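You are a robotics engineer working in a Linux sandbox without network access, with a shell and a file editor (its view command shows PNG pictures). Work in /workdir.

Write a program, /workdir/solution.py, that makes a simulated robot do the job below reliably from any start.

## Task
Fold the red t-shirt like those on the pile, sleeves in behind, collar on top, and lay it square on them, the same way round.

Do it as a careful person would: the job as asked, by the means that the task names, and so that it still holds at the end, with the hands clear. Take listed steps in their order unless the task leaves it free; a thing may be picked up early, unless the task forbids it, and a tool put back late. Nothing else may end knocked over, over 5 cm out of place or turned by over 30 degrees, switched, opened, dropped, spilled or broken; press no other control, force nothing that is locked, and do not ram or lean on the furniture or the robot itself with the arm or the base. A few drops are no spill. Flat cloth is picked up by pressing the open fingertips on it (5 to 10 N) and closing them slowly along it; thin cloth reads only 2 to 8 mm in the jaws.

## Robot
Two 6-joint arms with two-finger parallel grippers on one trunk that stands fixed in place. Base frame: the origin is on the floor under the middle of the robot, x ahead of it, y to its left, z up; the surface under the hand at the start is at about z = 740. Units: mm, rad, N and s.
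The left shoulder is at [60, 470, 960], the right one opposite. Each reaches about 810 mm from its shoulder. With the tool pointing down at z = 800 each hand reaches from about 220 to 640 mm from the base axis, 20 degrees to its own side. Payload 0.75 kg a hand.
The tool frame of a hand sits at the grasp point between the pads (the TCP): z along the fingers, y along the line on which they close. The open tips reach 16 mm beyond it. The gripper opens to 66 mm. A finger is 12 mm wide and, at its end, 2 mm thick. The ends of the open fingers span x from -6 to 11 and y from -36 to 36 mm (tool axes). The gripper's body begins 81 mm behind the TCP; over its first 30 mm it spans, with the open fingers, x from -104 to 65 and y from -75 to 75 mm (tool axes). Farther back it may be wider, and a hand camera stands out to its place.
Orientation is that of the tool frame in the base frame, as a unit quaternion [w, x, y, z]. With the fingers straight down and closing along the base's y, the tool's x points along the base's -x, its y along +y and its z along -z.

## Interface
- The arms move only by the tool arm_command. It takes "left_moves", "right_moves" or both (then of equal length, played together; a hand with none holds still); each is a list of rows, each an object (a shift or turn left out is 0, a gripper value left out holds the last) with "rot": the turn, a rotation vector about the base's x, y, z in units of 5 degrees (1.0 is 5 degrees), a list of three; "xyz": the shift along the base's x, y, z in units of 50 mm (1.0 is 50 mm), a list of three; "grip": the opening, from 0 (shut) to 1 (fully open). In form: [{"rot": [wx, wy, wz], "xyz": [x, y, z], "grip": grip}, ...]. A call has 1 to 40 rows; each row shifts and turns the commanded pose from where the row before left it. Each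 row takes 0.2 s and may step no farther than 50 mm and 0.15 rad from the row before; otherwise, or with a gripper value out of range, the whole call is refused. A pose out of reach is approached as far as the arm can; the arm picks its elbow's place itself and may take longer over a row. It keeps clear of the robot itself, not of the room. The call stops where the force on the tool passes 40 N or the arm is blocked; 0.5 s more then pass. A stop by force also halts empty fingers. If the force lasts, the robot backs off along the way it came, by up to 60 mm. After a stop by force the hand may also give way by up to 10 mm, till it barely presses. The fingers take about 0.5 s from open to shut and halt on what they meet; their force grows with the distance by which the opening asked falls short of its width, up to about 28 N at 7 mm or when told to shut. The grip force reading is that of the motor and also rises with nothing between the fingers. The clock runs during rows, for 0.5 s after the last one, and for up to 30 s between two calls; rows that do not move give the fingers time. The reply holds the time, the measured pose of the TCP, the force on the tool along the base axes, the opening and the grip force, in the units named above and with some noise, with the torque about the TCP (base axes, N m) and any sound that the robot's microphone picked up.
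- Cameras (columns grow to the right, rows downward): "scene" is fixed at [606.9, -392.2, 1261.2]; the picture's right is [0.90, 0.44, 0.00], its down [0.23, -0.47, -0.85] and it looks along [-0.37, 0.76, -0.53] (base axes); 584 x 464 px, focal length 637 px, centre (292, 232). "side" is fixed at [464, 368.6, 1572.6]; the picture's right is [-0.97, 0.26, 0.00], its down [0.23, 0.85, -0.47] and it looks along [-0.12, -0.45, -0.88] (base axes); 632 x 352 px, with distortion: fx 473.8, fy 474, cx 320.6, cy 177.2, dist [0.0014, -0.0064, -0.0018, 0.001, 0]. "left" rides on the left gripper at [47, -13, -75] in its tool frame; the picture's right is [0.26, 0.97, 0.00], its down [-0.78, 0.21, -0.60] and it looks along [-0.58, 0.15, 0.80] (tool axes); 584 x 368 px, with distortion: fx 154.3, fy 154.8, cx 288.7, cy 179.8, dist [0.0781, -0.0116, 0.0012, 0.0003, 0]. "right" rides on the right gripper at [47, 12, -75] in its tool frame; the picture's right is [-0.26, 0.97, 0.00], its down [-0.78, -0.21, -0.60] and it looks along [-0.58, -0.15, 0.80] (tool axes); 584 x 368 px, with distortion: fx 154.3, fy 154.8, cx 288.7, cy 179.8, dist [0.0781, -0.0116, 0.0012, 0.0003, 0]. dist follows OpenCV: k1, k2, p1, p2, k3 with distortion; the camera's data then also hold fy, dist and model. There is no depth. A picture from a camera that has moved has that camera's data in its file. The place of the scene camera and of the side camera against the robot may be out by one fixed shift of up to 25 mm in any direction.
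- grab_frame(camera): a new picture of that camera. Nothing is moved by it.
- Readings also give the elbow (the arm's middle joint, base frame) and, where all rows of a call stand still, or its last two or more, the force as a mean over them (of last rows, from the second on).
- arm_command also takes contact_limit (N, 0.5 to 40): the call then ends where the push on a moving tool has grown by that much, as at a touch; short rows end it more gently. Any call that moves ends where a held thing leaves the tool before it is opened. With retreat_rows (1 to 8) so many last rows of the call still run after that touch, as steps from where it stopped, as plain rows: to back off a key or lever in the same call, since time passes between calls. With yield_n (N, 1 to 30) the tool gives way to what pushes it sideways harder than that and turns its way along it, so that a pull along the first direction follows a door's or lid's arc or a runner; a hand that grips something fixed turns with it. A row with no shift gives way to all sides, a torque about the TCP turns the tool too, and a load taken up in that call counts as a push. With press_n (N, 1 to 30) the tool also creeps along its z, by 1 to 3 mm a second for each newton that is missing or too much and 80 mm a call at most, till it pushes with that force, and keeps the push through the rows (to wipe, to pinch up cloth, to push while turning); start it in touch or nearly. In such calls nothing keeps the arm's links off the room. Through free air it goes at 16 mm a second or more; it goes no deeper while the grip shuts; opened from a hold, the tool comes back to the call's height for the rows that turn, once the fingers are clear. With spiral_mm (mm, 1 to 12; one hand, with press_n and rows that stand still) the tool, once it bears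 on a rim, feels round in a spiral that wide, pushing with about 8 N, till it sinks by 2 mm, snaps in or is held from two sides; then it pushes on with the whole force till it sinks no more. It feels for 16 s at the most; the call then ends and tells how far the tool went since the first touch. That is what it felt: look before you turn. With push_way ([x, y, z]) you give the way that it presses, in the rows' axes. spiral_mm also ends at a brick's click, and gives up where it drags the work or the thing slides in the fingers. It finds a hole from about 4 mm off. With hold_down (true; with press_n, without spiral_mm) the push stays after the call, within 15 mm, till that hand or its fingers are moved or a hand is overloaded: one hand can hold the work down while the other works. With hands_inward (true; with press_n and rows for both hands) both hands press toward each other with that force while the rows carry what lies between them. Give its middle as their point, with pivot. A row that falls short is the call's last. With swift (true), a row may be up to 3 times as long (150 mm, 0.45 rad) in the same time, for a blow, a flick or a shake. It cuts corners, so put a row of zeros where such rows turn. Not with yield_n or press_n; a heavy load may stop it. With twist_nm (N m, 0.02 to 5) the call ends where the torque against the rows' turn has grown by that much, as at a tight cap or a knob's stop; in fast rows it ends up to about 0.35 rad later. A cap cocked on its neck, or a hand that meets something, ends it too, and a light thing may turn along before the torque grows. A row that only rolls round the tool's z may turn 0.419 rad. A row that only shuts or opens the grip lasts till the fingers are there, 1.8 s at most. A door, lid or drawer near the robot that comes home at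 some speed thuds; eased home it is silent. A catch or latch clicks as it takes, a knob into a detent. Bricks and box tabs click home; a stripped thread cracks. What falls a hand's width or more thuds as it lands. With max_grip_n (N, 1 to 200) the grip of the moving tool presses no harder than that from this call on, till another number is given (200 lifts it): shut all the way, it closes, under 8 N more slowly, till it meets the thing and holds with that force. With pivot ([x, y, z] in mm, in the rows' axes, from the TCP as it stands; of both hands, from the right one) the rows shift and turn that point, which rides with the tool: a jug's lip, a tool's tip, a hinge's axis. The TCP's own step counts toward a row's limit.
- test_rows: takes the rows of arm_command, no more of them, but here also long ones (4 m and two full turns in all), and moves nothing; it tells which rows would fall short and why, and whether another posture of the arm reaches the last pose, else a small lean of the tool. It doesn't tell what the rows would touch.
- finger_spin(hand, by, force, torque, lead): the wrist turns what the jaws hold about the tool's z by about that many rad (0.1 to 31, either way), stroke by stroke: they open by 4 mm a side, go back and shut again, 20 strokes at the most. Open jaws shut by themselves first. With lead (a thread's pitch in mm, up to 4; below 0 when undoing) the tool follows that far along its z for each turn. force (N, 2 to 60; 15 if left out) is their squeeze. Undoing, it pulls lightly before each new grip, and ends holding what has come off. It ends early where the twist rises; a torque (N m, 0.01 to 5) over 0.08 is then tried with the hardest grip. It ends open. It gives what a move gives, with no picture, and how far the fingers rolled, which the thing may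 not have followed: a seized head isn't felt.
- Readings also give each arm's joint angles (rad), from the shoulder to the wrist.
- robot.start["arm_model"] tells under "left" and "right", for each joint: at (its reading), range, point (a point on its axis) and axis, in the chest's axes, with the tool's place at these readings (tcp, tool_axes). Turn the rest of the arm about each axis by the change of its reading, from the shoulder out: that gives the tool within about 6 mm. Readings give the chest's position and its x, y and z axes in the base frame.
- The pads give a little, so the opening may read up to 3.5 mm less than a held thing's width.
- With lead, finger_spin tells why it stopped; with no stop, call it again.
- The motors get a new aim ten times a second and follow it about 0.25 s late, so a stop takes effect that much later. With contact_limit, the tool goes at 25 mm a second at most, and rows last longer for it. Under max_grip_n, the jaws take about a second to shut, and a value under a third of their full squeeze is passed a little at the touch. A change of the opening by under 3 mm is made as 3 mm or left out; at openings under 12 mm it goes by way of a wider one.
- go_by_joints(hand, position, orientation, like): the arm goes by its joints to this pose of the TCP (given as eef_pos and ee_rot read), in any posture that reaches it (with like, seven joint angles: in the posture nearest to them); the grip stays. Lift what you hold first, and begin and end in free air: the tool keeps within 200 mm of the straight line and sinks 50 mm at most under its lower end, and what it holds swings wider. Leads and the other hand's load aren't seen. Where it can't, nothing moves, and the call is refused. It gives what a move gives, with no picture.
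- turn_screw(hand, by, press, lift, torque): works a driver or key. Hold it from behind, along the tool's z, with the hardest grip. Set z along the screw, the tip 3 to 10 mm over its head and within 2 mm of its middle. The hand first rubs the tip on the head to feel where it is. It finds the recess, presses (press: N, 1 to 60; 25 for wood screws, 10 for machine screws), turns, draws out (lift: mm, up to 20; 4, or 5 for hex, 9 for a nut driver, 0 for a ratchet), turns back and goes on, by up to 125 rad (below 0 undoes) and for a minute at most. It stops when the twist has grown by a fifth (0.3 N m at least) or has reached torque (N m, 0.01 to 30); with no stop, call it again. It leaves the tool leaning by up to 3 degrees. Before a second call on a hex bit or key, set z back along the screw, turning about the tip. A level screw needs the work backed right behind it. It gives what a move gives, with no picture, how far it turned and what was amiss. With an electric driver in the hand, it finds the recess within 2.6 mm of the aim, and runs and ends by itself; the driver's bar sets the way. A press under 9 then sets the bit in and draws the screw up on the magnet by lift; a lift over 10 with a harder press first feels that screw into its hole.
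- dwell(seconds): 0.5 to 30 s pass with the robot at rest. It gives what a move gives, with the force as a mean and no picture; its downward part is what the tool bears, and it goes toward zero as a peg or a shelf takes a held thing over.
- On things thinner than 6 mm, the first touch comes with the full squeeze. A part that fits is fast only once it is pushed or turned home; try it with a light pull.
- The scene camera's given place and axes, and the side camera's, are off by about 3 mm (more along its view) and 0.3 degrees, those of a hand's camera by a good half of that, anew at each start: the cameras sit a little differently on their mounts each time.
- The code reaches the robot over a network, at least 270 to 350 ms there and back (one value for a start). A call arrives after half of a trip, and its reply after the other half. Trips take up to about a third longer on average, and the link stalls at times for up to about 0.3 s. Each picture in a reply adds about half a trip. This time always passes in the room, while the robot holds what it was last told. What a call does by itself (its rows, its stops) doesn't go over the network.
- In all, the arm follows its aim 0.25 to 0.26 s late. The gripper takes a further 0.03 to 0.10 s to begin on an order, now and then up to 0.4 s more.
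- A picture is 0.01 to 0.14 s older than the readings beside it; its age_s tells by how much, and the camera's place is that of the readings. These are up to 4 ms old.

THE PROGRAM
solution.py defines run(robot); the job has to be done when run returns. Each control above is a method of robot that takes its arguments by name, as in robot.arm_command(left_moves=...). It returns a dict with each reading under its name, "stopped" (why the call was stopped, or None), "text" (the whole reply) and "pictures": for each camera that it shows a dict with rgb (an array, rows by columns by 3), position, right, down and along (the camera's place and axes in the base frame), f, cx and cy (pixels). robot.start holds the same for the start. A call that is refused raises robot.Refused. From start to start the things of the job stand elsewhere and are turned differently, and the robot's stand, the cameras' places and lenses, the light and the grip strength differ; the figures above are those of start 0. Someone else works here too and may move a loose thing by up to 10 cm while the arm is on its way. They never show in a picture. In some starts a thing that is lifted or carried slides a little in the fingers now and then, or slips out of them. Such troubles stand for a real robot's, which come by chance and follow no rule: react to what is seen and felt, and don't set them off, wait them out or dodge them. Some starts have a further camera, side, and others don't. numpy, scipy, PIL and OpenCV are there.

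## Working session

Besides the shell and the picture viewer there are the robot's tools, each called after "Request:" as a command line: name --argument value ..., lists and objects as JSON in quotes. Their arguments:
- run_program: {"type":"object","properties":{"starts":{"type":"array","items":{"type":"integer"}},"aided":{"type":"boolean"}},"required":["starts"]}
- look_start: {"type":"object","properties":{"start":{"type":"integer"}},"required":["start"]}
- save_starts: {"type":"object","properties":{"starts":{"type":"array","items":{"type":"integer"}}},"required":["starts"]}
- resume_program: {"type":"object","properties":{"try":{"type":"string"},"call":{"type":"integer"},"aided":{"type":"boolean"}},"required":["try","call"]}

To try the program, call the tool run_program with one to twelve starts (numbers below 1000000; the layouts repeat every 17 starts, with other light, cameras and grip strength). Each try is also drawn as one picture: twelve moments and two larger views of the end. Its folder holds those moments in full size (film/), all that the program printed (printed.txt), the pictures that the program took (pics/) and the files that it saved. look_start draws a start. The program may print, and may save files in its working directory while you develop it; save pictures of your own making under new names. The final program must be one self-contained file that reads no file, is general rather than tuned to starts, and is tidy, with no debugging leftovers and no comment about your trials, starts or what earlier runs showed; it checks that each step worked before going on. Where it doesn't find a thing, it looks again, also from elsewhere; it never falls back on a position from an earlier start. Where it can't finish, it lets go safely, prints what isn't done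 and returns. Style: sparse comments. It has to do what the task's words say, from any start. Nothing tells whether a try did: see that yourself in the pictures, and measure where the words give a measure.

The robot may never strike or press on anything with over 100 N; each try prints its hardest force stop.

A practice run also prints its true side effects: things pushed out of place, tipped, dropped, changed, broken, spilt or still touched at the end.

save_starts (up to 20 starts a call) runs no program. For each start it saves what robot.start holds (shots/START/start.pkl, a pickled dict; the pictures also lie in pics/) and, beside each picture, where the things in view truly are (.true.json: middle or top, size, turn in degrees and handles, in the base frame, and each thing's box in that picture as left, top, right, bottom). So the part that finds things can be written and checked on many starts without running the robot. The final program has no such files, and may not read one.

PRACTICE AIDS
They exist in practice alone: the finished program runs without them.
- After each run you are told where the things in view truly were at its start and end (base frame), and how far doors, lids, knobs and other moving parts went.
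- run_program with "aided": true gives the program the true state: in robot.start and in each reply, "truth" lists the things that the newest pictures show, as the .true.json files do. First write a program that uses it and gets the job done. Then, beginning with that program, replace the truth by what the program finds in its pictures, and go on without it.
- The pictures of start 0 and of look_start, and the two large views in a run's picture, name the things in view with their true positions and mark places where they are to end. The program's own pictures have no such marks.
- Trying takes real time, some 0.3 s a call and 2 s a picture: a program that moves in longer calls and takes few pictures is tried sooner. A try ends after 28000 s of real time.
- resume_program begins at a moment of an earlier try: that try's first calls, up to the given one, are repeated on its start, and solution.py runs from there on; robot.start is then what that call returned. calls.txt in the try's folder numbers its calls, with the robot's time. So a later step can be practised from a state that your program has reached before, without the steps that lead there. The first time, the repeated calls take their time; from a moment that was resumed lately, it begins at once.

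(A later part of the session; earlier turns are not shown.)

View /workdir/v/a.png

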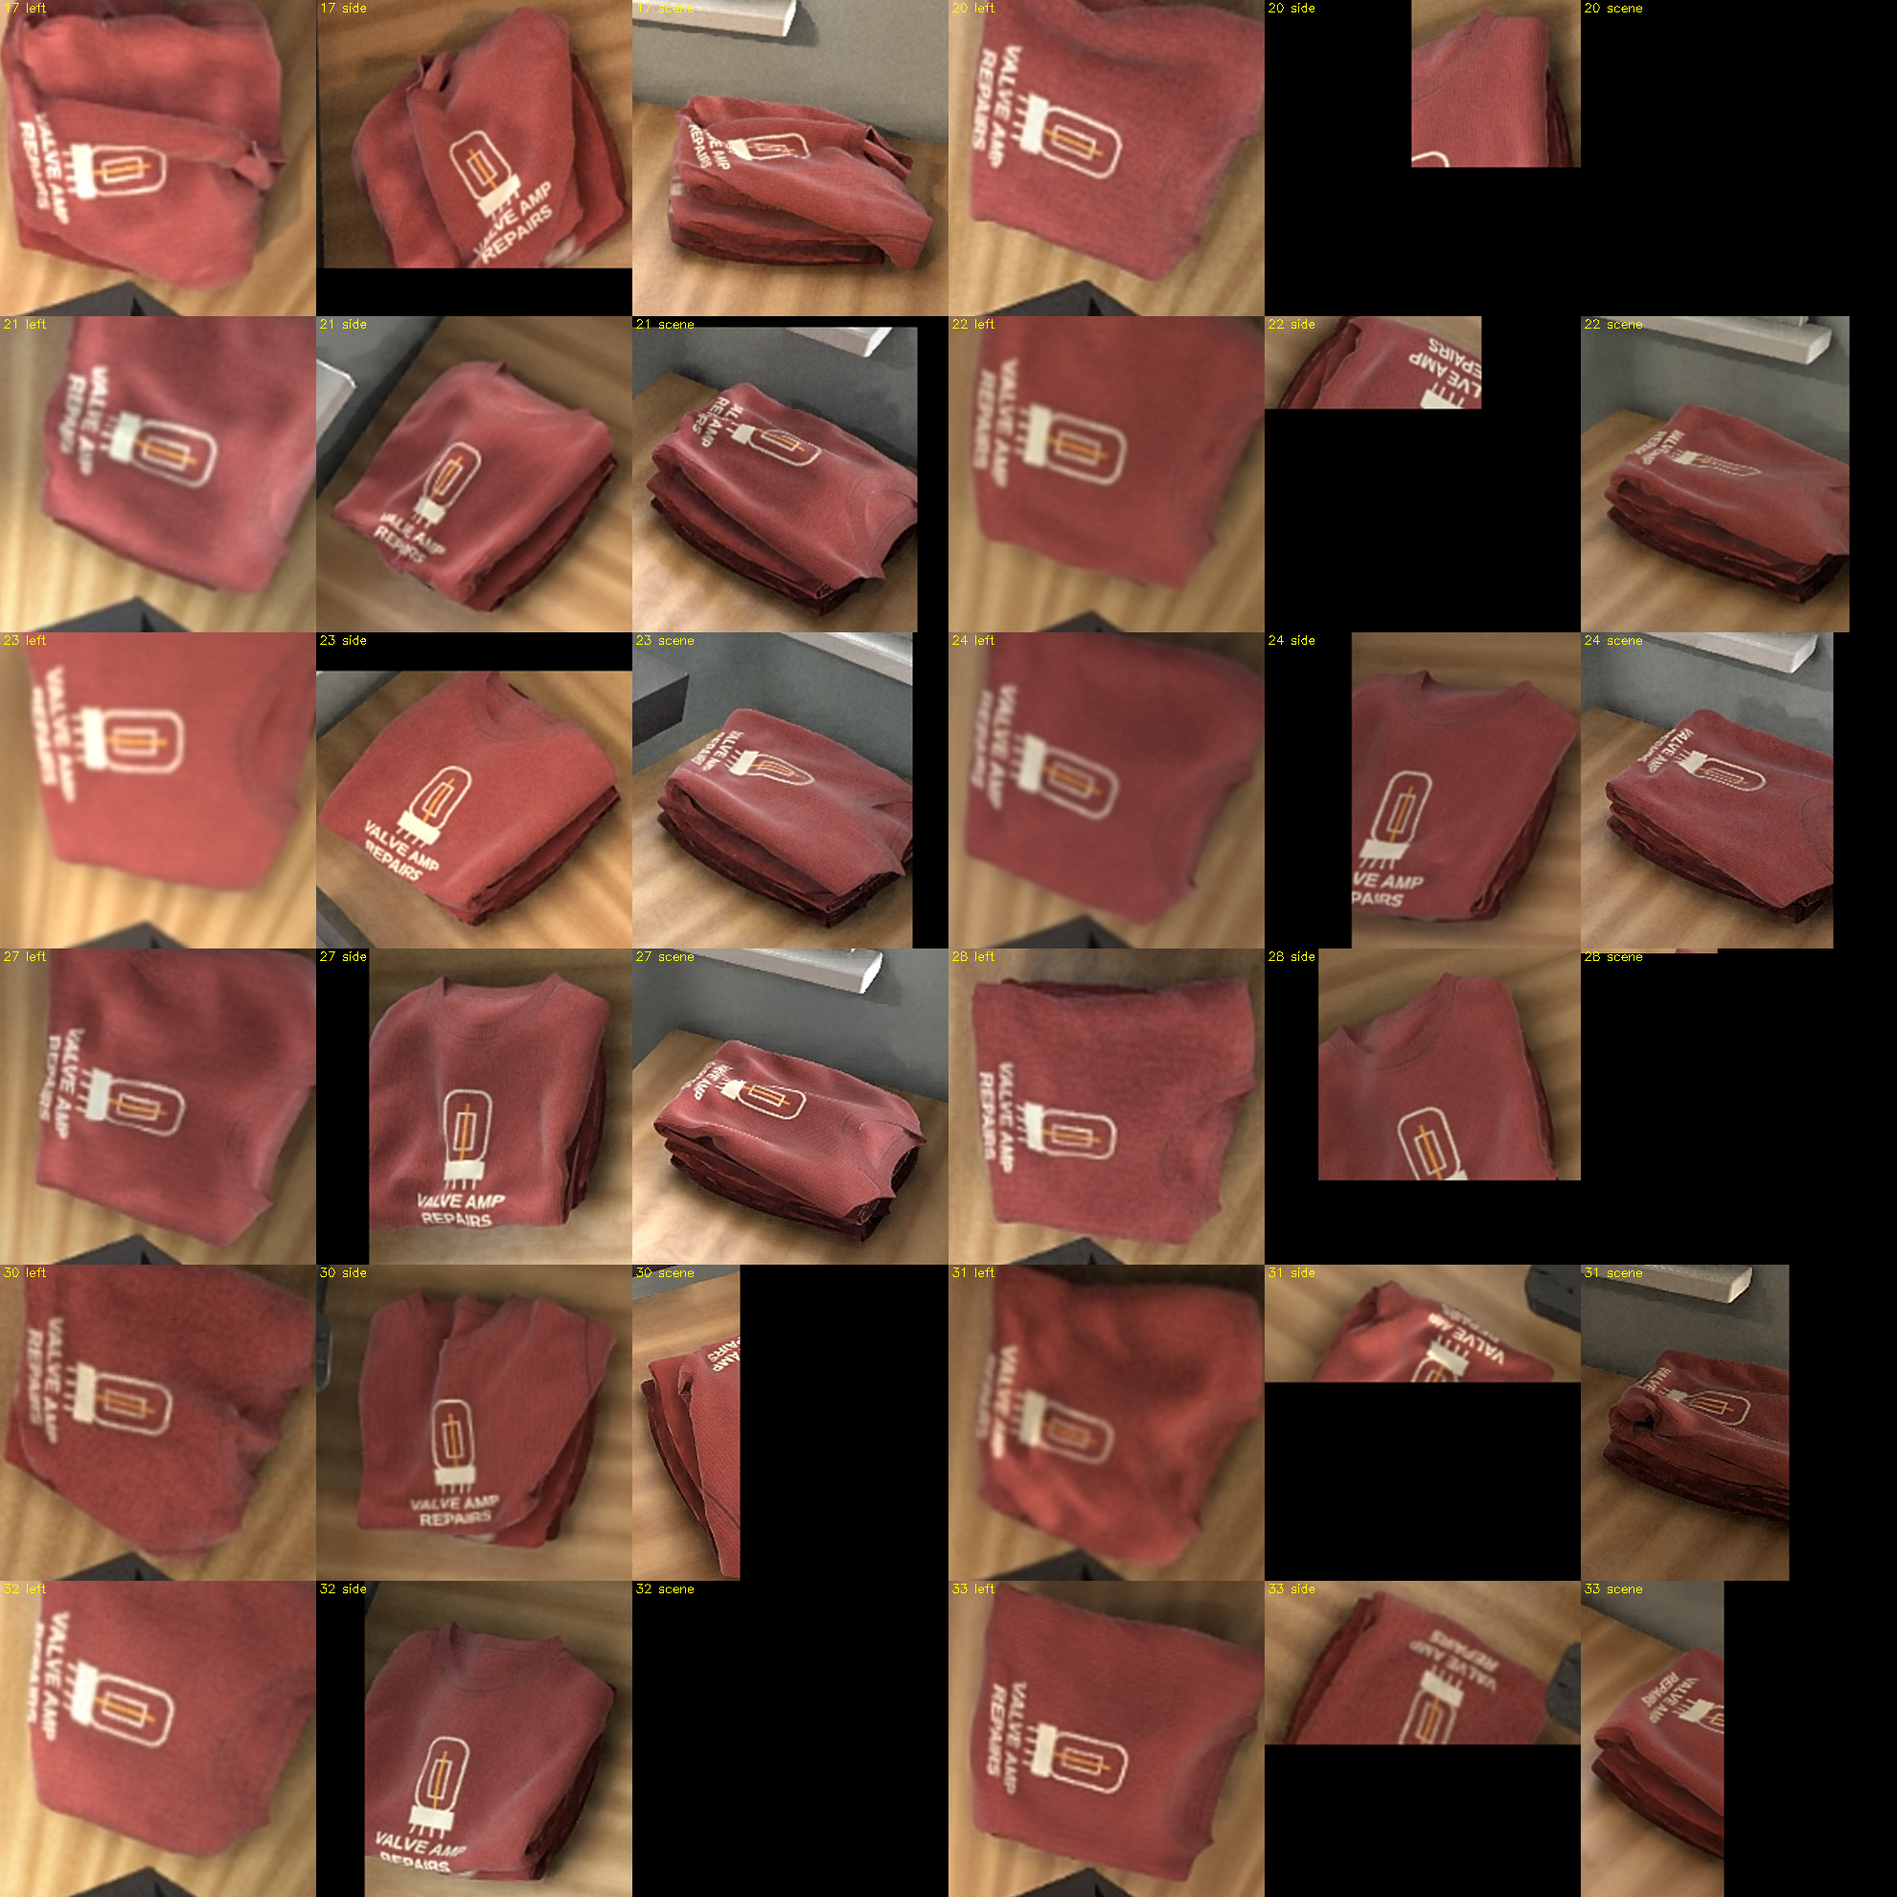

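```bash
cd /workdir && ls && cat mk.sh && wc -l p_*.py && cat p_job.py
```

```text
__pycache__
base.py
cal0.py
common.py
crop.py
dry.py
e1.py
e2.py
e3.py
e4.py
e5.py
e6_job.py
endv.py
eps.py
er.py
hang.py
kin.py
lib0.py
log.txt
mk.sh
mont.py
oc.py
old_arms_012.py
old_eyes_019.py
old_job_009.py
old_job_010.py
old_job_012.py
old_job_017.py
old_job_018.py
old_job_019.py
old_job_022.py
p_arms.py
p_dbg.py
p_eyes.py
p_head.py
p_job.py
p_seg.py
p_shape.py
p_view.py
pd.py
pics
pk
plate.py
psim.py
psim2.py
reach.py
res.py
runs
seg0.py
sh.py
shots
side.py
sol_013.py
sol_017.py
sol_019.py
solution.py
st0.py
stage.py
start0
t_cal.py
t_cal2.py
t_cal3.py
t_cal4.py
t_cal5.py
t_fold.py
t_foot.py
t_per.py
t_pile.py
t_seg.py
tops.py
tr.py
v
var.py
var0.py
vis.py
wd.py
#!/bin/bash
cat p_head.py p_seg.py p_view.py p_shape.py p_eyes.py p_arms.py p_dbg.py var.py p_job.py > solution.py
python3 -m py_compile solution.py
  148 p_arms.py
   57 p_dbg.py
  106 p_eyes.py
   35 p_head.py
  357 p_job.py
   42 p_seg.py
   84 p_shape.py
  115 p_view.py
  944 total
PRESS = TABLE + 12
TOUCH = TABLE + 26
DOWN = dict(push_way=[0, 0, -1])
LOOKS = ({'left': pose((430, 420), 1130, -90, (0, -25)), 'right': pose((400, -250), 1130, 90, (0, 25))},
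         {'left': pose((330, 300), 1130, -20, (-12, -12)), 'right': pose((330, -170), 1130, 20, (-8, 10))},
         {'left': pose((480, 330), 1080, -60, (5, -10)), 'right': pose((430, -200), 1080, 60, (10, 15))})
# Where the shirt has to lie for each fold so that both hands reach it, and by how much it may be off.
STATIONS = (((445, 75, 89), (35, 25, 9)), ((400, 75, 89), (75, 55, 20)), ((446, -66, 0), (35, 18, 8)))
# Where both hands reach over the pile.
BENCH = np.array([362., 182., 2.])
# By the way of a push in the pile's axes: how far the pushed edge is from the middle, and its slant.
FOOT = {0: 120, 90: 112, 180: 134, -90: 107}
TAPER = {0: 0, 90: -3, 180: 0, -90: 3}


def pushed(pile, side, turn, length):
    """The pile's pose after a straight push."""
    return np.r_[pile[:2] + length * way(pile[2] + turn + side + TAPER[side]), pile[2] + turn]


def first_push(pile, side, goal):
    """The turn and length of the first of the equal pushes that take the pile to the goal."""
    distance = np.linalg.norm(goal[:2] - pile[:2])
    count = int(distance / T['stroke']) + 1
    most = np.full(count, min(21, distance / count / 2))

    def miss(plan):
        end = pile
        for turn in plan[:-1]:
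            end = pushed(end, side, turn, plan[-1])
        return np.r_[end[:2] - goal[:2], wrap(end[2] - goal[2]), .25 * plan[:-1]]

    return least_squares(miss, np.r_[0 * most, 50], bounds=(np.r_[-most, 0], np.r_[most, 150])).x[[0, -1]]


class Job:
    def __init__(self, robot):
        self.robot = robot
        self.arms = Arms(robot)
        self.eyes = Eyes()
        self.scene = None
        self.shirt = None
        self.folds = 0
        self.home = None
        self.twist = 0.

    def view(self, camera):
        picture = self.robot.grab_frame(camera=camera)['pictures'][camera]
        return View(camera, picture, self.arms.wrist(camera) if camera in HANDS else None)

    def shoot(self, poses):
        self.arms.travel(poses, opening=0., rest=4)
        views = [self.view(camera) for camera in [*poses, 'scene']]
        self.scene = views[-1]
        if self.shirt is not None:
            self.eyes.register(views)
        return views

    def disturbed(self):
        """True if cloth and bare table have changed places since the last look."""
        then, now = self.scene, self.view('scene')
        cloth = cv2.erode(then.cloth, disc(9))
        changed = (cloth & now.bare).sum() + (cv2.erode(then.bare & cv2.erode(1 - then.cloth, disc(9)), disc(5)) & now.cloth).sum()
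        LOG('  gone', (cloth & now.bare).sum(), changed, cloth.sum())
        return changed > max(.04 * cloth.sum(), 500)

    def pile_looks(self):
        x, y = (450, 550) if self.eyes.pile is None else self.eyes.pile[:2]
        right = {'right': LOOKS[0]['right']} if y < 300 else {}
        return [{'left': pose((x + dx, y + dy), z, yaw), **right} for dx, dy, z, yaw in
                ((-30, 15, 1165, -90), (0, -20, 1120, 0), (10, -110 if y > 300 else 40, 1080, 40))]

    def survey(self):
        """Finds the table, the flat shirt and the pile."""
        views = self.shoot({**LOOKS[0], **self.pile_looks()[0]})
        for poses in LOOKS:
            views += self.shoot(poses)[:2]
            if self.eyes.calibrate(views):
                shirt, (seen, match, _) = self.eyes.find_shirt(views, np.r_[[0.] * 4, [100.] * 6], 0, 180, np.inf, True)
                if seen > .8 and match > .9:
                    self.shirt = shirt
                    trace_shirt(self, 'survey', seen, match, _)
                    return self.locate_pile(views)
        raise Unfinished('no shirt is seen lying flat')

    def locate_pile(self, views=()):
        views = list(views)
        for k in range(0 if views else 1, 4):
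            if k:
                views += self.shoot(self.pile_looks()[k - 1])
            shirt = shirt_outline(self.shirt, self.folds) if self.folds < 3 else None
            pile, (seen, match, _) = self.eyes.find_pile(views, shirt)
            trace_pile(self, pile, views, seen, match)
            if match > .85:
                self.eyes.pile = pile
                if seen > .93 or k == 3:
                    return
        raise Unfinished('the pile is not seen')

    def locate_shirt(self, expected=None, folded=0):
        """Finds the shirt as it should be after the last step or, failing that, as it was before."""
        guesses = [(self.shirt, self.folds)]
        if expected is not None:
            guesses.insert(0, (expected, self.folds + folded))
        views = []
        for poses in LOOKS:
            views += self.shoot(poses)
            found = []
            for guess, self.folds in guesses:
                self.shirt, (seen, match, spill) = self.eyes.find_shirt(views, guess, self.folds, *(
                    (30, 160) if poses is LOOKS[0] else (60, 400)))
                trace_shirt(self, 'look', seen, match, spill)
                if seen > .9 and match > .93 and spill < 25:
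                    return
                found.append((match * min(seen / .7, 1) - spill / 600, self.shirt, self.folds))
        score, self.shirt, self.folds = max(found, key=lambda f: f[0])
        if score < .75:
            raise Unfinished('the shirt has rumpled')

    def press_points(self, goal):
        """A spot on the cloth for each hand that stays in its reach all the way to the goal."""
        inset, span, reach = (45, T['span'], T['sreach']) if self.folds == 2 else (40, 180, 590)
        grid = np.mgrid[-220:221:10, -160:161:10].reshape(2, -1).T.astype(float)
        depth = -outside(to_base(grid, self.shirt), shirt_outline(self.shirt, self.folds))
        grid = grid[depth > min(inset, depth.max() - 8)]
        halfway = (self.shirt[:3] + goal) / 2
        points = {}
        for hand in HANDS:
            far = np.max([np.linalg.norm(to_base(grid, p) - SHOULDER[hand][:2], axis=1)
                          for p in (self.shirt, halfway, goal)], 0)
            wish = SIDE[hand] * span * way(80 - halfway[2])
            if self.folds == 2:
                # The trailing one of the flaps underneath has to be pinned, or it rolls out.
                wish = SIDE[hand] * span * np.array([1. if abs(halfway[2]) > 20 else -1., 0])
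                motion = to_base(wish, goal) - to_base(wish, self.shirt)
                wish[1] = -np.clip(motion @ way(halfway[2] + 90), -T['pin'], T['pin'])
            points[hand] = grid[np.argmin(np.linalg.norm(grid - wish, axis=1) + 3 * np.maximum(far - reach, 0))]
        return points

    def slide(self, station):
        """Presses the fingertips on the cloth and carries it over the table."""
        start = self.shirt[:3]
        goal = np.r_[station[:2], start[2] + np.clip(1.05 * wrap(station[2] - start[2]), -105, 105)]
        strip = self.folds == 2
        if strip and abs(start[2]) > 40:
            goal[1] += T['hand']
        points = self.press_points(goal)
        yaws = {'left': 0, 'right': 0 if abs(start[2]) > 40 else 45} if strip else {'left': -90, 'right': 50}

        def hands(t, z):
            p = start + t * (goal - start) + np.sin(np.pi * t) * np.array([0 if strip else 12, 8, 0])
            return {h: pose(to_base(points[h], p), z, yaws[h] + (t - .5) * (goal - start)[2]) for h in HANDS}

        self.arms.hover(hands(0, TABLE + 90), 33. if strip else 53.)
        if self.disturbed():
            return self.locate_shirt()
        if self.arms.move([hands(0, PRESS)], 200):
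            press = dict(press_n=7, wait=3, **DOWN) if strip else {}
            self.arms.move([hands(t, PRESS) for t in np.linspace(0, 1, 9)[1:]], 130, **press)
        self.arms.move([self.arms.shifted(HANDS, 90 * UP)], 200)
        self.locate_shirt(np.r_[goal, self.shirt[3:]])

    def pinch(self, spots, opening, least):
        """Pinches the cloth up at these poses, again where a hand got less than `least`. False if it has been moved."""
        arms = self.arms
        arms.hover({h: q + np.r_[75 * UP, 0, 0, 0] for h, q in spots.items()}, opening)
        if self.disturbed():
            return False
        hands = list(spots)
        for attempt in range(4):
            arms.move([{h: spots[h] for h in hands}], 200, opening)
            for _ in range(4):
                steps = int(max(arms.width(h) for h in hands) / T['pstep']) + 1
                rows = {h: [(arms.aim[h] - np.r_[.2 * (k + 1) * UP, 0, 0, 0], w) for k, w in enumerate(
                    [None, None, *np.linspace(arms.width(h), 0, steps + 1)[1:], 0, 0, 0])] for h in hands}
                if arms.play(rows, press_n=6 + attempt, **DOWN) and all(arms.width(h) < 16 for h in hands):
                    break
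            hands = [h for h in hands if not (least if attempt < 2 else 1.5) < arms.width(h) < 16]
            if not hands:
                return True
            opening = min(opening + 10, OPEN)
            arms.move([arms.shifted(hands, 8 * UP)], 100, 12.)
            arms.move([arms.shifted(hands, 45 * UP)], 100, 26.)
            arms.move([arms.shifted(hands, 0 * UP)], 100, opening)
        raise Unfinished('the fingers get no hold of the cloth')

    def fold_side(self):
        """Lifts the shirt along the fold line till side and sleeve hang, and lays it down over them."""
        side, (hem, top), back, over = ((1, T['w1'], T['back1'], T['over1']), (-1, T['w2'], 135, T['over2']))[self.folds]
        ends = to_base([(448 - MIDDLE, side * top), (22 - MIDDLE, side * hem)], self.shirt)
        along = heading(ends[0] - ends[1])
        out = side * way(along + 90)

        def hands(s, z, taut=4):
            return {h: pose(p + s * out + SIDE[h] * taut * way(along), z, along - 90 - 90 * SIDE[h])
                    for h, p in zip(HANDS, ends)}

        if not self.pinch(hands(0, PRESS, 0), 46., 1.5):
            return self.locate_shirt()
        lift = [hands(-back * share, TOUCH + z) for share, z in ((.08, 59), (.4, 137), (1, 180))]
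        lay = [hands(-back * .6, TOUCH + 94), hands(over * .3 - back * .25, TOUCH + 38), hands(over, TOUCH + 18)]
        if self.arms.carry(lift, 200, retreat=1):
            self.arms.carry(lay, 160)
        self.arms.let_go(HANDS)
        expected = self.shirt.copy()
        expected[:2] += (over + 10) * out
        expected[4 + 3 * self.folds:7 + 3 * self.folds] = np.linspace(hem, top, 3)
        self.locate_shirt(expected, 1)

    def approach_pile(self, above):
        """False if the pile has been moved meanwhile."""
        self.arms.hover(above, OPEN)
        if self.disturbed():
            return False
        if self.home is None:
            self.home = self.eyes.pile[:3]
        return True

    def draw_out(self):
        """Draws the pile away from what stands behind it, by the open fingertips on its top."""
        arms, pile = self.arms, self.eyes.pile
        point, shift = to_base((0, T['dragv']), pile), np.array([0, min(445 - pile[1], -30)])
        hand = lambda p, z: {'left': pose(p, PILE_TOP + z, pile[2] - 90)}
        if self.approach_pile(hand(point, 70)):
            arms.move([hand(point, 8)], 100)
            arms.move([hand(point + shift, 8)], 60, wait=12, rest=2, press_n=T['dragn'], **DOWN)
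            arms.move([arms.shifted(['left'], 80 * UP)])
            self.eyes.pile = pile + np.r_[shift, 0, 0, 0]
        self.locate_pile()

    def shove(self, side, turn, length):
        """One straight push by two fingertips at the pile's foot, which swings to lie along them."""
        arms, pile = self.arms, self.eyes.pile
        end = pushed(pile, side, turn, length)
        course = end[2] + side + TAPER[side]
        lean = 0 if self.folds < 3 else T['lean'][side % 180 > 0]
        yaw = course - side - side % 180 - self.twist

        def hand(back, z=T['tipz']):
            tips = to_base((-FOOT[side] - back, -T['wide'] * turn), np.r_[end[:2], course])
            return {'left': by_fingertips(pose(tips, TABLE + z, yaw, lean * way(course)))}

        start = length + 26 + 1.1 * abs(turn)
        if not self.approach_pile(hand(start, 105)):
            return self.locate_pile()
        down = arms.move([hand(start)], 150)
        if down:
            arms.settle(['left'])
            arms.move([hand(start - 10), hand(0)], T['pspeed'], rest=2)
            trace_push(self, end, side, turn, length)
            self.eyes.pile = np.r_[end, pile[3:]]
        arms.move([arms.shifted(['left'], np.r_[-20 * down * way(course), z]) for z in (3, 110)], 150)
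        self.locate_pile()
        if down and length > 40 + 1.5 * abs(turn):
            self.twist = np.clip(self.twist + .7 * wrap(self.eyes.pile[2] - end[2]), -14, 14)

    def steer(self, goal, side, least=12.):
        """Pushes the pile on one side till it has come abreast of the goal."""
        for _ in range(8):
            if (goal - self.eyes.pile[:3])[:2] @ way((goal[2] + self.eyes.pile[2]) / 2 + side) < least:
                break
            self.shove(side, *first_push(self.eyes.pile, side, goal))
            least = min(least, 16)

    def fetch_pile(self):
        """Brings the pile beside the strip."""
        self.locate_pile()
        if self.eyes.pile[1] > 475:
            self.draw_out()
            # If the top shirt has slid on the lower one, it is pushed back over it.
            if self.eyes.pile[4] > FOLDED[1] + 15:
                self.shove(90, 0, 5)
            if self.eyes.pile[1] > 475:
                return
        self.steer(np.r_[BENCH[0] + 10, self.eyes.pile[1] - 15, BENCH[2]], 180, least=45)
        self.steer(BENCH, -90)
        self.steer(BENCH, 180, least=22)
        self.locate_shirt()

    def return_pile(self):
        """Pushes the pile back to where it stood. Its ends are in reach only on one side of x = 440 each."""
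        if self.home is None:
            return
        self.locate_pile()
        self.steer(np.r_[to_base((min(465 - self.home[0], 0), 0), self.home), self.home[2]], 90)
        self.steer(self.home, 0 if self.eyes.pile[0] > 435 else 180, least=20)
        off = self.eyes.pile[:3] - self.home
        LOG('HOME', self.home, off)
        if np.linalg.norm(off[:2]) > 40 or abs(wrap(off[2])) > 24:
            raise Unfinished('the pile is not back in its place')

    def fold_onto_pile(self):
        """Lifts the strip by its middle and lays it down on the pile, the hem half first."""
        s, pile = self.shirt, self.eyes.pile
        CUT = T['cut']
        left, right = (np.interp(CUT, np.linspace(s[3], 440, 3), w) for w in (s[4:7], s[7:10]))
        middle = to_base((CUT - MIDDLE, (left - right) / 2), s)
        half, splay = T['half'], np.interp(T['half'], [28, 35, 45, 55], [34, 29, 24, 19])

        # The hands lean apart so that their bodies clear each other.
        def hands(p, z, turn, lean, taut=T['xtaut']):
            return {h: pose(p + SIDE[h] * (half + taut) * way(turn + 90), z,
                            turn + 90 if h == 'left' else max(turn, 2) - 90,
                            lean * way(turn) - SIDE[h] * splay * way(turn + 90)) for h in HANDS}

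        if not self.pinch(hands(middle, PRESS, s[2], 0, 0), T['xop'], 3.7):
            self.locate_pile()
            return self.locate_shirt()
        lay = [hands(to_base((u + T['du'], T['dv']), pile), PILE_TOP + z, pile[2], lean) for u, z, lean in T['xlay']]
        lift = [hands(middle + (12, 0), TABLE + 120, s[2], 8), hands(middle + (35, 5), TABLE + 270, s[2] / 2, 18),
                hands(middle + (45, 50), PILE_TOP + T['xlay'][0][1], pile[2], 22), lay[0]]
        held = self.arms.carry(lift, 220, retreat=1)
        if held:
            if T['snap']:
                trace_snap(self, ('scene', 'side'))
            self.arms.carry(lay[1:], T['xspeed'])
        self.arms.let_go(HANDS)
        if held:
            self.folds = 3
        else:
            self.locate_shirt()

    def inspect(self):
        views = self.shoot(self.pile_looks()[0])
        trace_end(self, views, self.eyes.overhang(views))
        return views

    def work(self):
        self.survey()
        for _ in range(16):
            station, slack = np.array(STATIONS[self.folds], float)
            off = self.shirt[:3] - station
            if self.home is None and (np.abs(np.r_[off[:2], wrap(off[2])]) > slack).any():
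                self.slide(station)
            elif self.folds < 2:
                self.fold_side()
            elif self.eyes.pile[1] > BENCH[1] + 25:
                self.fetch_pile()
            else:
                self.fold_onto_pile()
            if self.folds == 3:
                break
        else:
            raise Unfinished('the shirt is not folded')
        self.inspect()


def run(robot):
    trace_start(robot)
    job = Job(robot)
    for step in (job.work, job.return_pile, job.inspect):
        try:
            step()
        except Unfinished as why:
            job.arms.withdraw()
            print('Not done:', why)
            LOG('NOT DONE', why)
```

```bash
cd /workdir && cat p_head.py p_arms.py p_dbg.py var.py
```

```text
import cv2
import numpy as np
from scipy.optimize import least_squares
from scipy.spatial.transform import Rotation as Rot

TABLE = 740.
HANDS = ('left', 'right')
UP = np.array([0., 0., 1.])


def way(deg):
    return np.array([np.cos(np.radians(deg)), np.sin(np.radians(deg))])


def heading(d):
    return np.degrees(np.arctan2(d[1], d[0]))


def wrap(deg):
    return (deg + 180) % 360 - 180


def at(p, z):
    return np.array([p[0], p[1], z], float)


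def to_base(points, pose):
    """pose is x, y, heading; points are (along, to the left)."""
    return np.asarray(points, float) @ np.array([way(pose[2]), way(pose[2] + 90)]) + pose[:2]


def to_own(points, pose):
    return (np.asarray(points, float) - pose[:2]) @ np.array([way(pose[2]), way(pose[2] + 90)]).T


SHOULDER = {'left': np.array([60., 470., 960.]), 'right': np.array([60., -470., 960.])}
SIDE = {'left': 1, 'right': -1}
OPEN = 66.


class Unfinished(Exception):
    pass


def pose(p, z, yaw, lean=(0., 0.)):
    """Fingers down and closing across `yaw`; `lean` is the way that they point, in degrees."""
    return np.r_[p[0], p[1], z, yaw, lean]


def rotation(q):
    return (Rot.from_rotvec([q[5], -q[4], 0], degrees=True) * Rot.from_euler('z', q[3], degrees=True)
            * Rot.from_quat([0, 1, 0, 0]))


def by_fingertips(q):
    """The pose that has the fingertips where q has the TCP."""
    return q - np.r_[rotation(q).apply([0, 0, 16]), 0, 0, 0]


def stretch(hand, q):
    return np.linalg.norm(q[:3] - rotation(q).apply([0, 0, 200]) - SHOULDER[hand])


def in_reach(hand, q):
    """The pose, leaned outward as far as the arm needs it."""
    q = q.copy()
    while stretch(hand, q) > 592 and np.hypot(*q[4:]) < (50 if q[2] < TABLE + 150 else 70):
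        q[4:] += way(heading(q[:3] - SHOULDER[hand]))
    return q


class Arms:
    def __init__(self, robot):
        self.robot = robot
        self.reply = robot.start
        self.aim = {h: self.read(h) for h in HANDS}

    def read(self, hand, near_yaw=0.):
        turn = Rot.from_quat(np.roll(self.reply[hand + '_ee_rot'], -1))
        z = turn.apply(UP)
        lean = np.degrees(np.arctan2(np.hypot(*z[:2]), -z[2])) * way(heading(z))
        rest = turn.inv() * rotation(np.r_[0, 0, 0, near_yaw, lean])
        return np.r_[self.reply[hand + '_eef_pos'], near_yaw + rest.as_rotvec(degrees=True)[2], lean]

    def wrist(self, hand):
        """The TCP, and the axes of the link before the last joint: the readings' error is steady in these."""
        model = self.robot.start['arm_model'][hand]
        roll = self.reply[hand + '_joint angles'][-1] * np.sign(np.dot(model['axis'][-1], model['tool_axes'][2]))
        return self.read(hand)[:3], (rotation(self.read(hand)) * Rot.from_euler('z', -roll)).as_matrix().T

    def width(self, hand):
        return self.reply[hand + '_gripper_width']

    def settle(self, hands):
        """Counts the next rows from where the hands are read, which makes up for sag and creep."""
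        for hand in hands:
            self.aim[hand] = self.read(hand, self.aim[hand][3])

    def play(self, paths, **options):
        """paths: hand -> list of (pose, opening or None). False if the robot stopped on the way."""
        for first in range(0, max(map(len, paths.values())), 40):
            moves = {}
            for hand, path in paths.items():
                rows = moves[hand + '_moves'] = []
                for q, opening in path[first:first + 40]:
                    turn = rotation(q) * rotation(self.aim[hand]).inv()
                    rows.append({'xyz': ((q - self.aim[hand])[:3] / 50).tolist(),
                                 'rot': (turn.as_rotvec(degrees=True) / 5).tolist()})
                    if opening is not None:
                        rows[-1]['grip'] = float(opening / OPEN)
                    self.aim[hand] = q
            try:
                self.reply = self.robot.arm_command(**moves, **options)
            except self.robot.Refused as why:
                self.reply = {**self.robot.dwell(seconds=.5), 'stopped': str(why)}
            trace_move(self, paths)
            failed = self.reply.get('stopped') or any(np.hypot(*(self.read(h) - self.aim[h])[:2]) > 50 for h in paths)
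            if failed or 'press_n' in options:
                self.settle(paths)
            if failed:
                return False
        return True

    def move(self, stops, speed=240., opening=None, wait=0, rest=0, late=0., **options):
        """stops: list of {hand: pose}; the hands pass them together, easing in and out."""
        lines = {h: np.array([self.aim[h]] + [in_reach(h, s[h]) for s in stops]) for h in stops[0]}
        legs = np.max([np.maximum(np.linalg.norm(d[:, :3], axis=1) / speed, np.linalg.norm(d[:, 3:], axis=1) / 40)
                       for d in (np.diff(line, axis=0) for line in lines.values())], 0)
        clock = np.r_[0, np.cumsum(legs + 1e-4)]
        count = int(np.ceil(clock[-1] / .2)) + 2
        pace = np.minimum(np.minimum(np.arange(count), np.arange(count)[::-1]) + .5, 2)
        times = np.r_[np.zeros(wait), np.cumsum(pace) / pace.sum(), np.ones(rest)] * clock[-1]
        return self.play({h: [(np.array([np.interp(t, clock, c) for c in line.T]),
                               opening if t >= late * clock[-1] else None) for t in times]
                          for h, line in lines.items()}, **options)

    def carry(self, stops, speed, retreat=0.):
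        """Moves held cloth. If it slips out within the first `retreat` of the way, the hands go back. True if held."""
        hands = list(stops[0])
        line = [self.shifted(hands, 0 * UP)] + stops
        passed = 0
        for _ in range(3):
            through = self.move(line[passed + 1:], speed)
            held = all(self.width(h) > 1.2 for h in hands)
            if through:
                break
            points = np.array([stop['left'][:3] for stop in line[passed:]])
            gaps = np.linalg.norm(points - self.aim['left'][:3], axis=1)
            passed += np.argmin(gaps[:-1] + gaps[1:] - np.linalg.norm(np.diff(points, axis=0), axis=1))
            if not held and passed < retreat * len(stops):
                self.move(line[passed::-1], 150)
                break
        return held

    def shifted(self, hands, shift):
        return {h: self.aim[h] + np.r_[shift, 0, 0, 0] for h in hands}

    def travel(self, goal, opening=None, rest=0):
        """Through free air, clear of the pile."""
        high = lambda q, z: np.r_[q[:2], max(q[2], z), q[3:]]
        stops = [{h: high(self.aim[h], TABLE + 115) for h in goal}, {h: high(goal[h], TABLE + 115) for h in goal}, goal]
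        for _ in range(2):
            if self.move(stops, opening=opening, rest=rest, late=.6):
                return
        raise Unfinished('the arm is blocked on its way')

    def hover(self, goal, opening):
        self.travel(goal, opening)
        self.settle(goal)

    def let_go(self, hands, opening=26.):
        self.play({h: [(self.aim[h] + np.r_[0, 0, dz, 0, 0, 0], opening) for dz in (.5, 1, 1)] for h in hands})
        self.move([self.shifted(hands, 70 * UP)])

    def withdraw(self):
        """Sets down what is still held and takes the hands clear."""
        holding = [h for h in HANDS if 1.2 < self.width(h) < 14]
        if holding:
            self.move([{h: np.r_[self.aim[h][:2], TABLE + 30, self.aim[h][3:]] for h in holding}], 100, contact_limit=15)
            self.let_go(holding, 40.)
        self.move([{h: np.r_[q[:2], max(q[2], TABLE + 200), q[3:]] for h, q in self.aim.items()}])


import time,sys
np.set_printoptions(suppress=True,precision=1,linewidth=220)
def LOG(*a):
    with open('log.txt','a') as f: print(*a,file=f)
T=dict(w1=(95,98),w2=(95,97),half=46,cut=242,xtaut=2,xop=60.,xspeed=240,xlay=((155,262,25),(117,238,25),(34,205,22),(-42,140,16),(-91,52,8)),du=-8,dv=-5,pstep=7,snap=1,pats=(),patz=20,patop=20.,back1=150,over1=45,over2=0,
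       dragv=-55,dragn=22,axle=0.,wide=.5,stroke=115,lean=(7,18),tipz=10,pspeed=100,pin=35,span=130,hand=0,sreach=688)
T0=time.time()
HOMES=[(463,547),(402,564),(375,581),(411,574),(417,566),(503,555),(401,537),(450,574),(398,556),(388,559),(410,538),(417,552),(533,557),(486,548),(491,593),(448,546),(500,564)]
def startno(robot):
    for t in robot.start.get('truth') or []:
        if t['name'].startswith('folded') and t['centre'][2]>762: return int(np.argmin(np.linalg.norm(np.array(HOMES)-t['centre'][:2],axis=1)))
    return -1
def trace_start(robot):
    n=startno(robot);T.update(VAR.get(n,{}));LOG('LAYOUT',n,VAR.get(n,{}),'cams',list(robot.start['pictures']))
def trace_move(A,paths):
    r=A.reply;f=sys._getframe(2)
    while f.f_code.co_name in('move','play','travel','carry'): f=f.f_back
    s=f"  {f.f_code.co_name:12s} t={r['clock']} real={time.time()-T0:.0f} {r.get('stopped') or ''}"
    for h in paths:
        q=A.read(h,A.aim[h][3]);s+=f" | {h[0]} {q[:3]} e{(q-A.aim[h])[:3]} Fz {r[h+'_ft_force'][2]} w {r[h+'_gripper_width']} {r[h+'_finger_force']}"
    x=r.get('text','').split('chest axes')[-1].split('\n',1)[1:]
    LOG(s,*[t.replace('\n',' ')[:300] for t in x if t.strip() and not r.get('stopped')])
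def trace_snap(J,cams=('side','scene')):
    for c in cams:
        r=J.robot.grab_frame(camera=c if c in J.robot.start['pictures'] else 'scene')
    for t in r.get('truth') or []:
        LOG('  TRUTH',{k:v for k,v in t.items() if k not in('box','size','tilt','foot_top_z')})
_vi=View.__init__
def _vinit(s,c,p,m=None): _vi(s,c,p,m);s.rgb=np.asarray(p['rgb'])[...,::-1].copy()
View.__init__=_vinit
NP=[0]
def merged(views,polys,c,z,name,r=300,s=1.):
    if views[0] is None: return
    X,Y=np.meshgrid(np.arange(c[0]+r,c[0]-r,-s),np.arange(c[1]+r,c[1]-r,-s),indexing='ij');P=np.dstack([X,Y]).astype(float);acc=0;w=1e-9
    for v in views:
        k=v.sample(cv2.erode(cv2.dilate(v.cloth|v.bare,disc(5)),disc(7)),P,z)+1e-4*v.sample(np.ones_like(v.cloth),P,z)
        k=(k*(abs(v.origin[2]-z)/np.linalg.norm(np.dstack([P,0*X+z])-v.origin,axis=2))**12*(1 if v.camera in HANDS else .3))[...,None];acc=acc+k*v.sample(v.rgb,P,z);w=w+k
    im=(acc/w).astype('u1')
    for p in polys: cv2.polylines(im,[np.c_[(c[1]+r-p[:,1])/s,(c[0]+r-p[:,0])/s].astype('i4')],True,(0,255,0))
    cv2.imwrite(f'm{NP[0]:02d}_{name}.png',im);NP[0]+=1
def trace_shirt(J,tag,*q):
    merged(sys._getframe(1).f_locals['views'],[shirt_outline(J.shirt,J.folds)],J.shirt,745,f'f{J.folds}',300,1.25)
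    LOG('SHIRT',tag,J.folds,J.shirt,np.round(q,2).tolist(),'','table',J.eyes.table);trace_snap(J,('side',))
def truth_piles(J):
    out={}
    for c in ('side','scene'):
        if c not in J.robot.start['pictures'] or len(out)==2: continue
        for t in J.robot.grab_frame(camera=c).get('truth') or []:
            if t['name'].startswith('folded'): out['top' if t['centre'][2]>762 else 'bot']=[*t['centre'][:2],t['yaw']+90]
    return out
def trace_pile(J,pile,views,*q):
    LOG('PILE',pile,np.round(q,2).tolist(),'truth',truth_piles(J));merged(views[:1],[pile_outline(pile)],pile,780,'pile',180,1.)
def trace_push(J,p,*a): LOG('PUSHED',p,np.round(a).tolist(),'twist',round(J.twist,1))
def trace_end(J,V,over):
    merged(V[:1],[pile_outline(J.eyes.pile)],J.eyes.pile,797,'end',180,.75);LOG('  trace_end over',over,'stray',J.eyes.stray(V));trace_snap(J,('side',))


VAR={n:dict(hand=38) for n in (4,5,7,10,14)}
```

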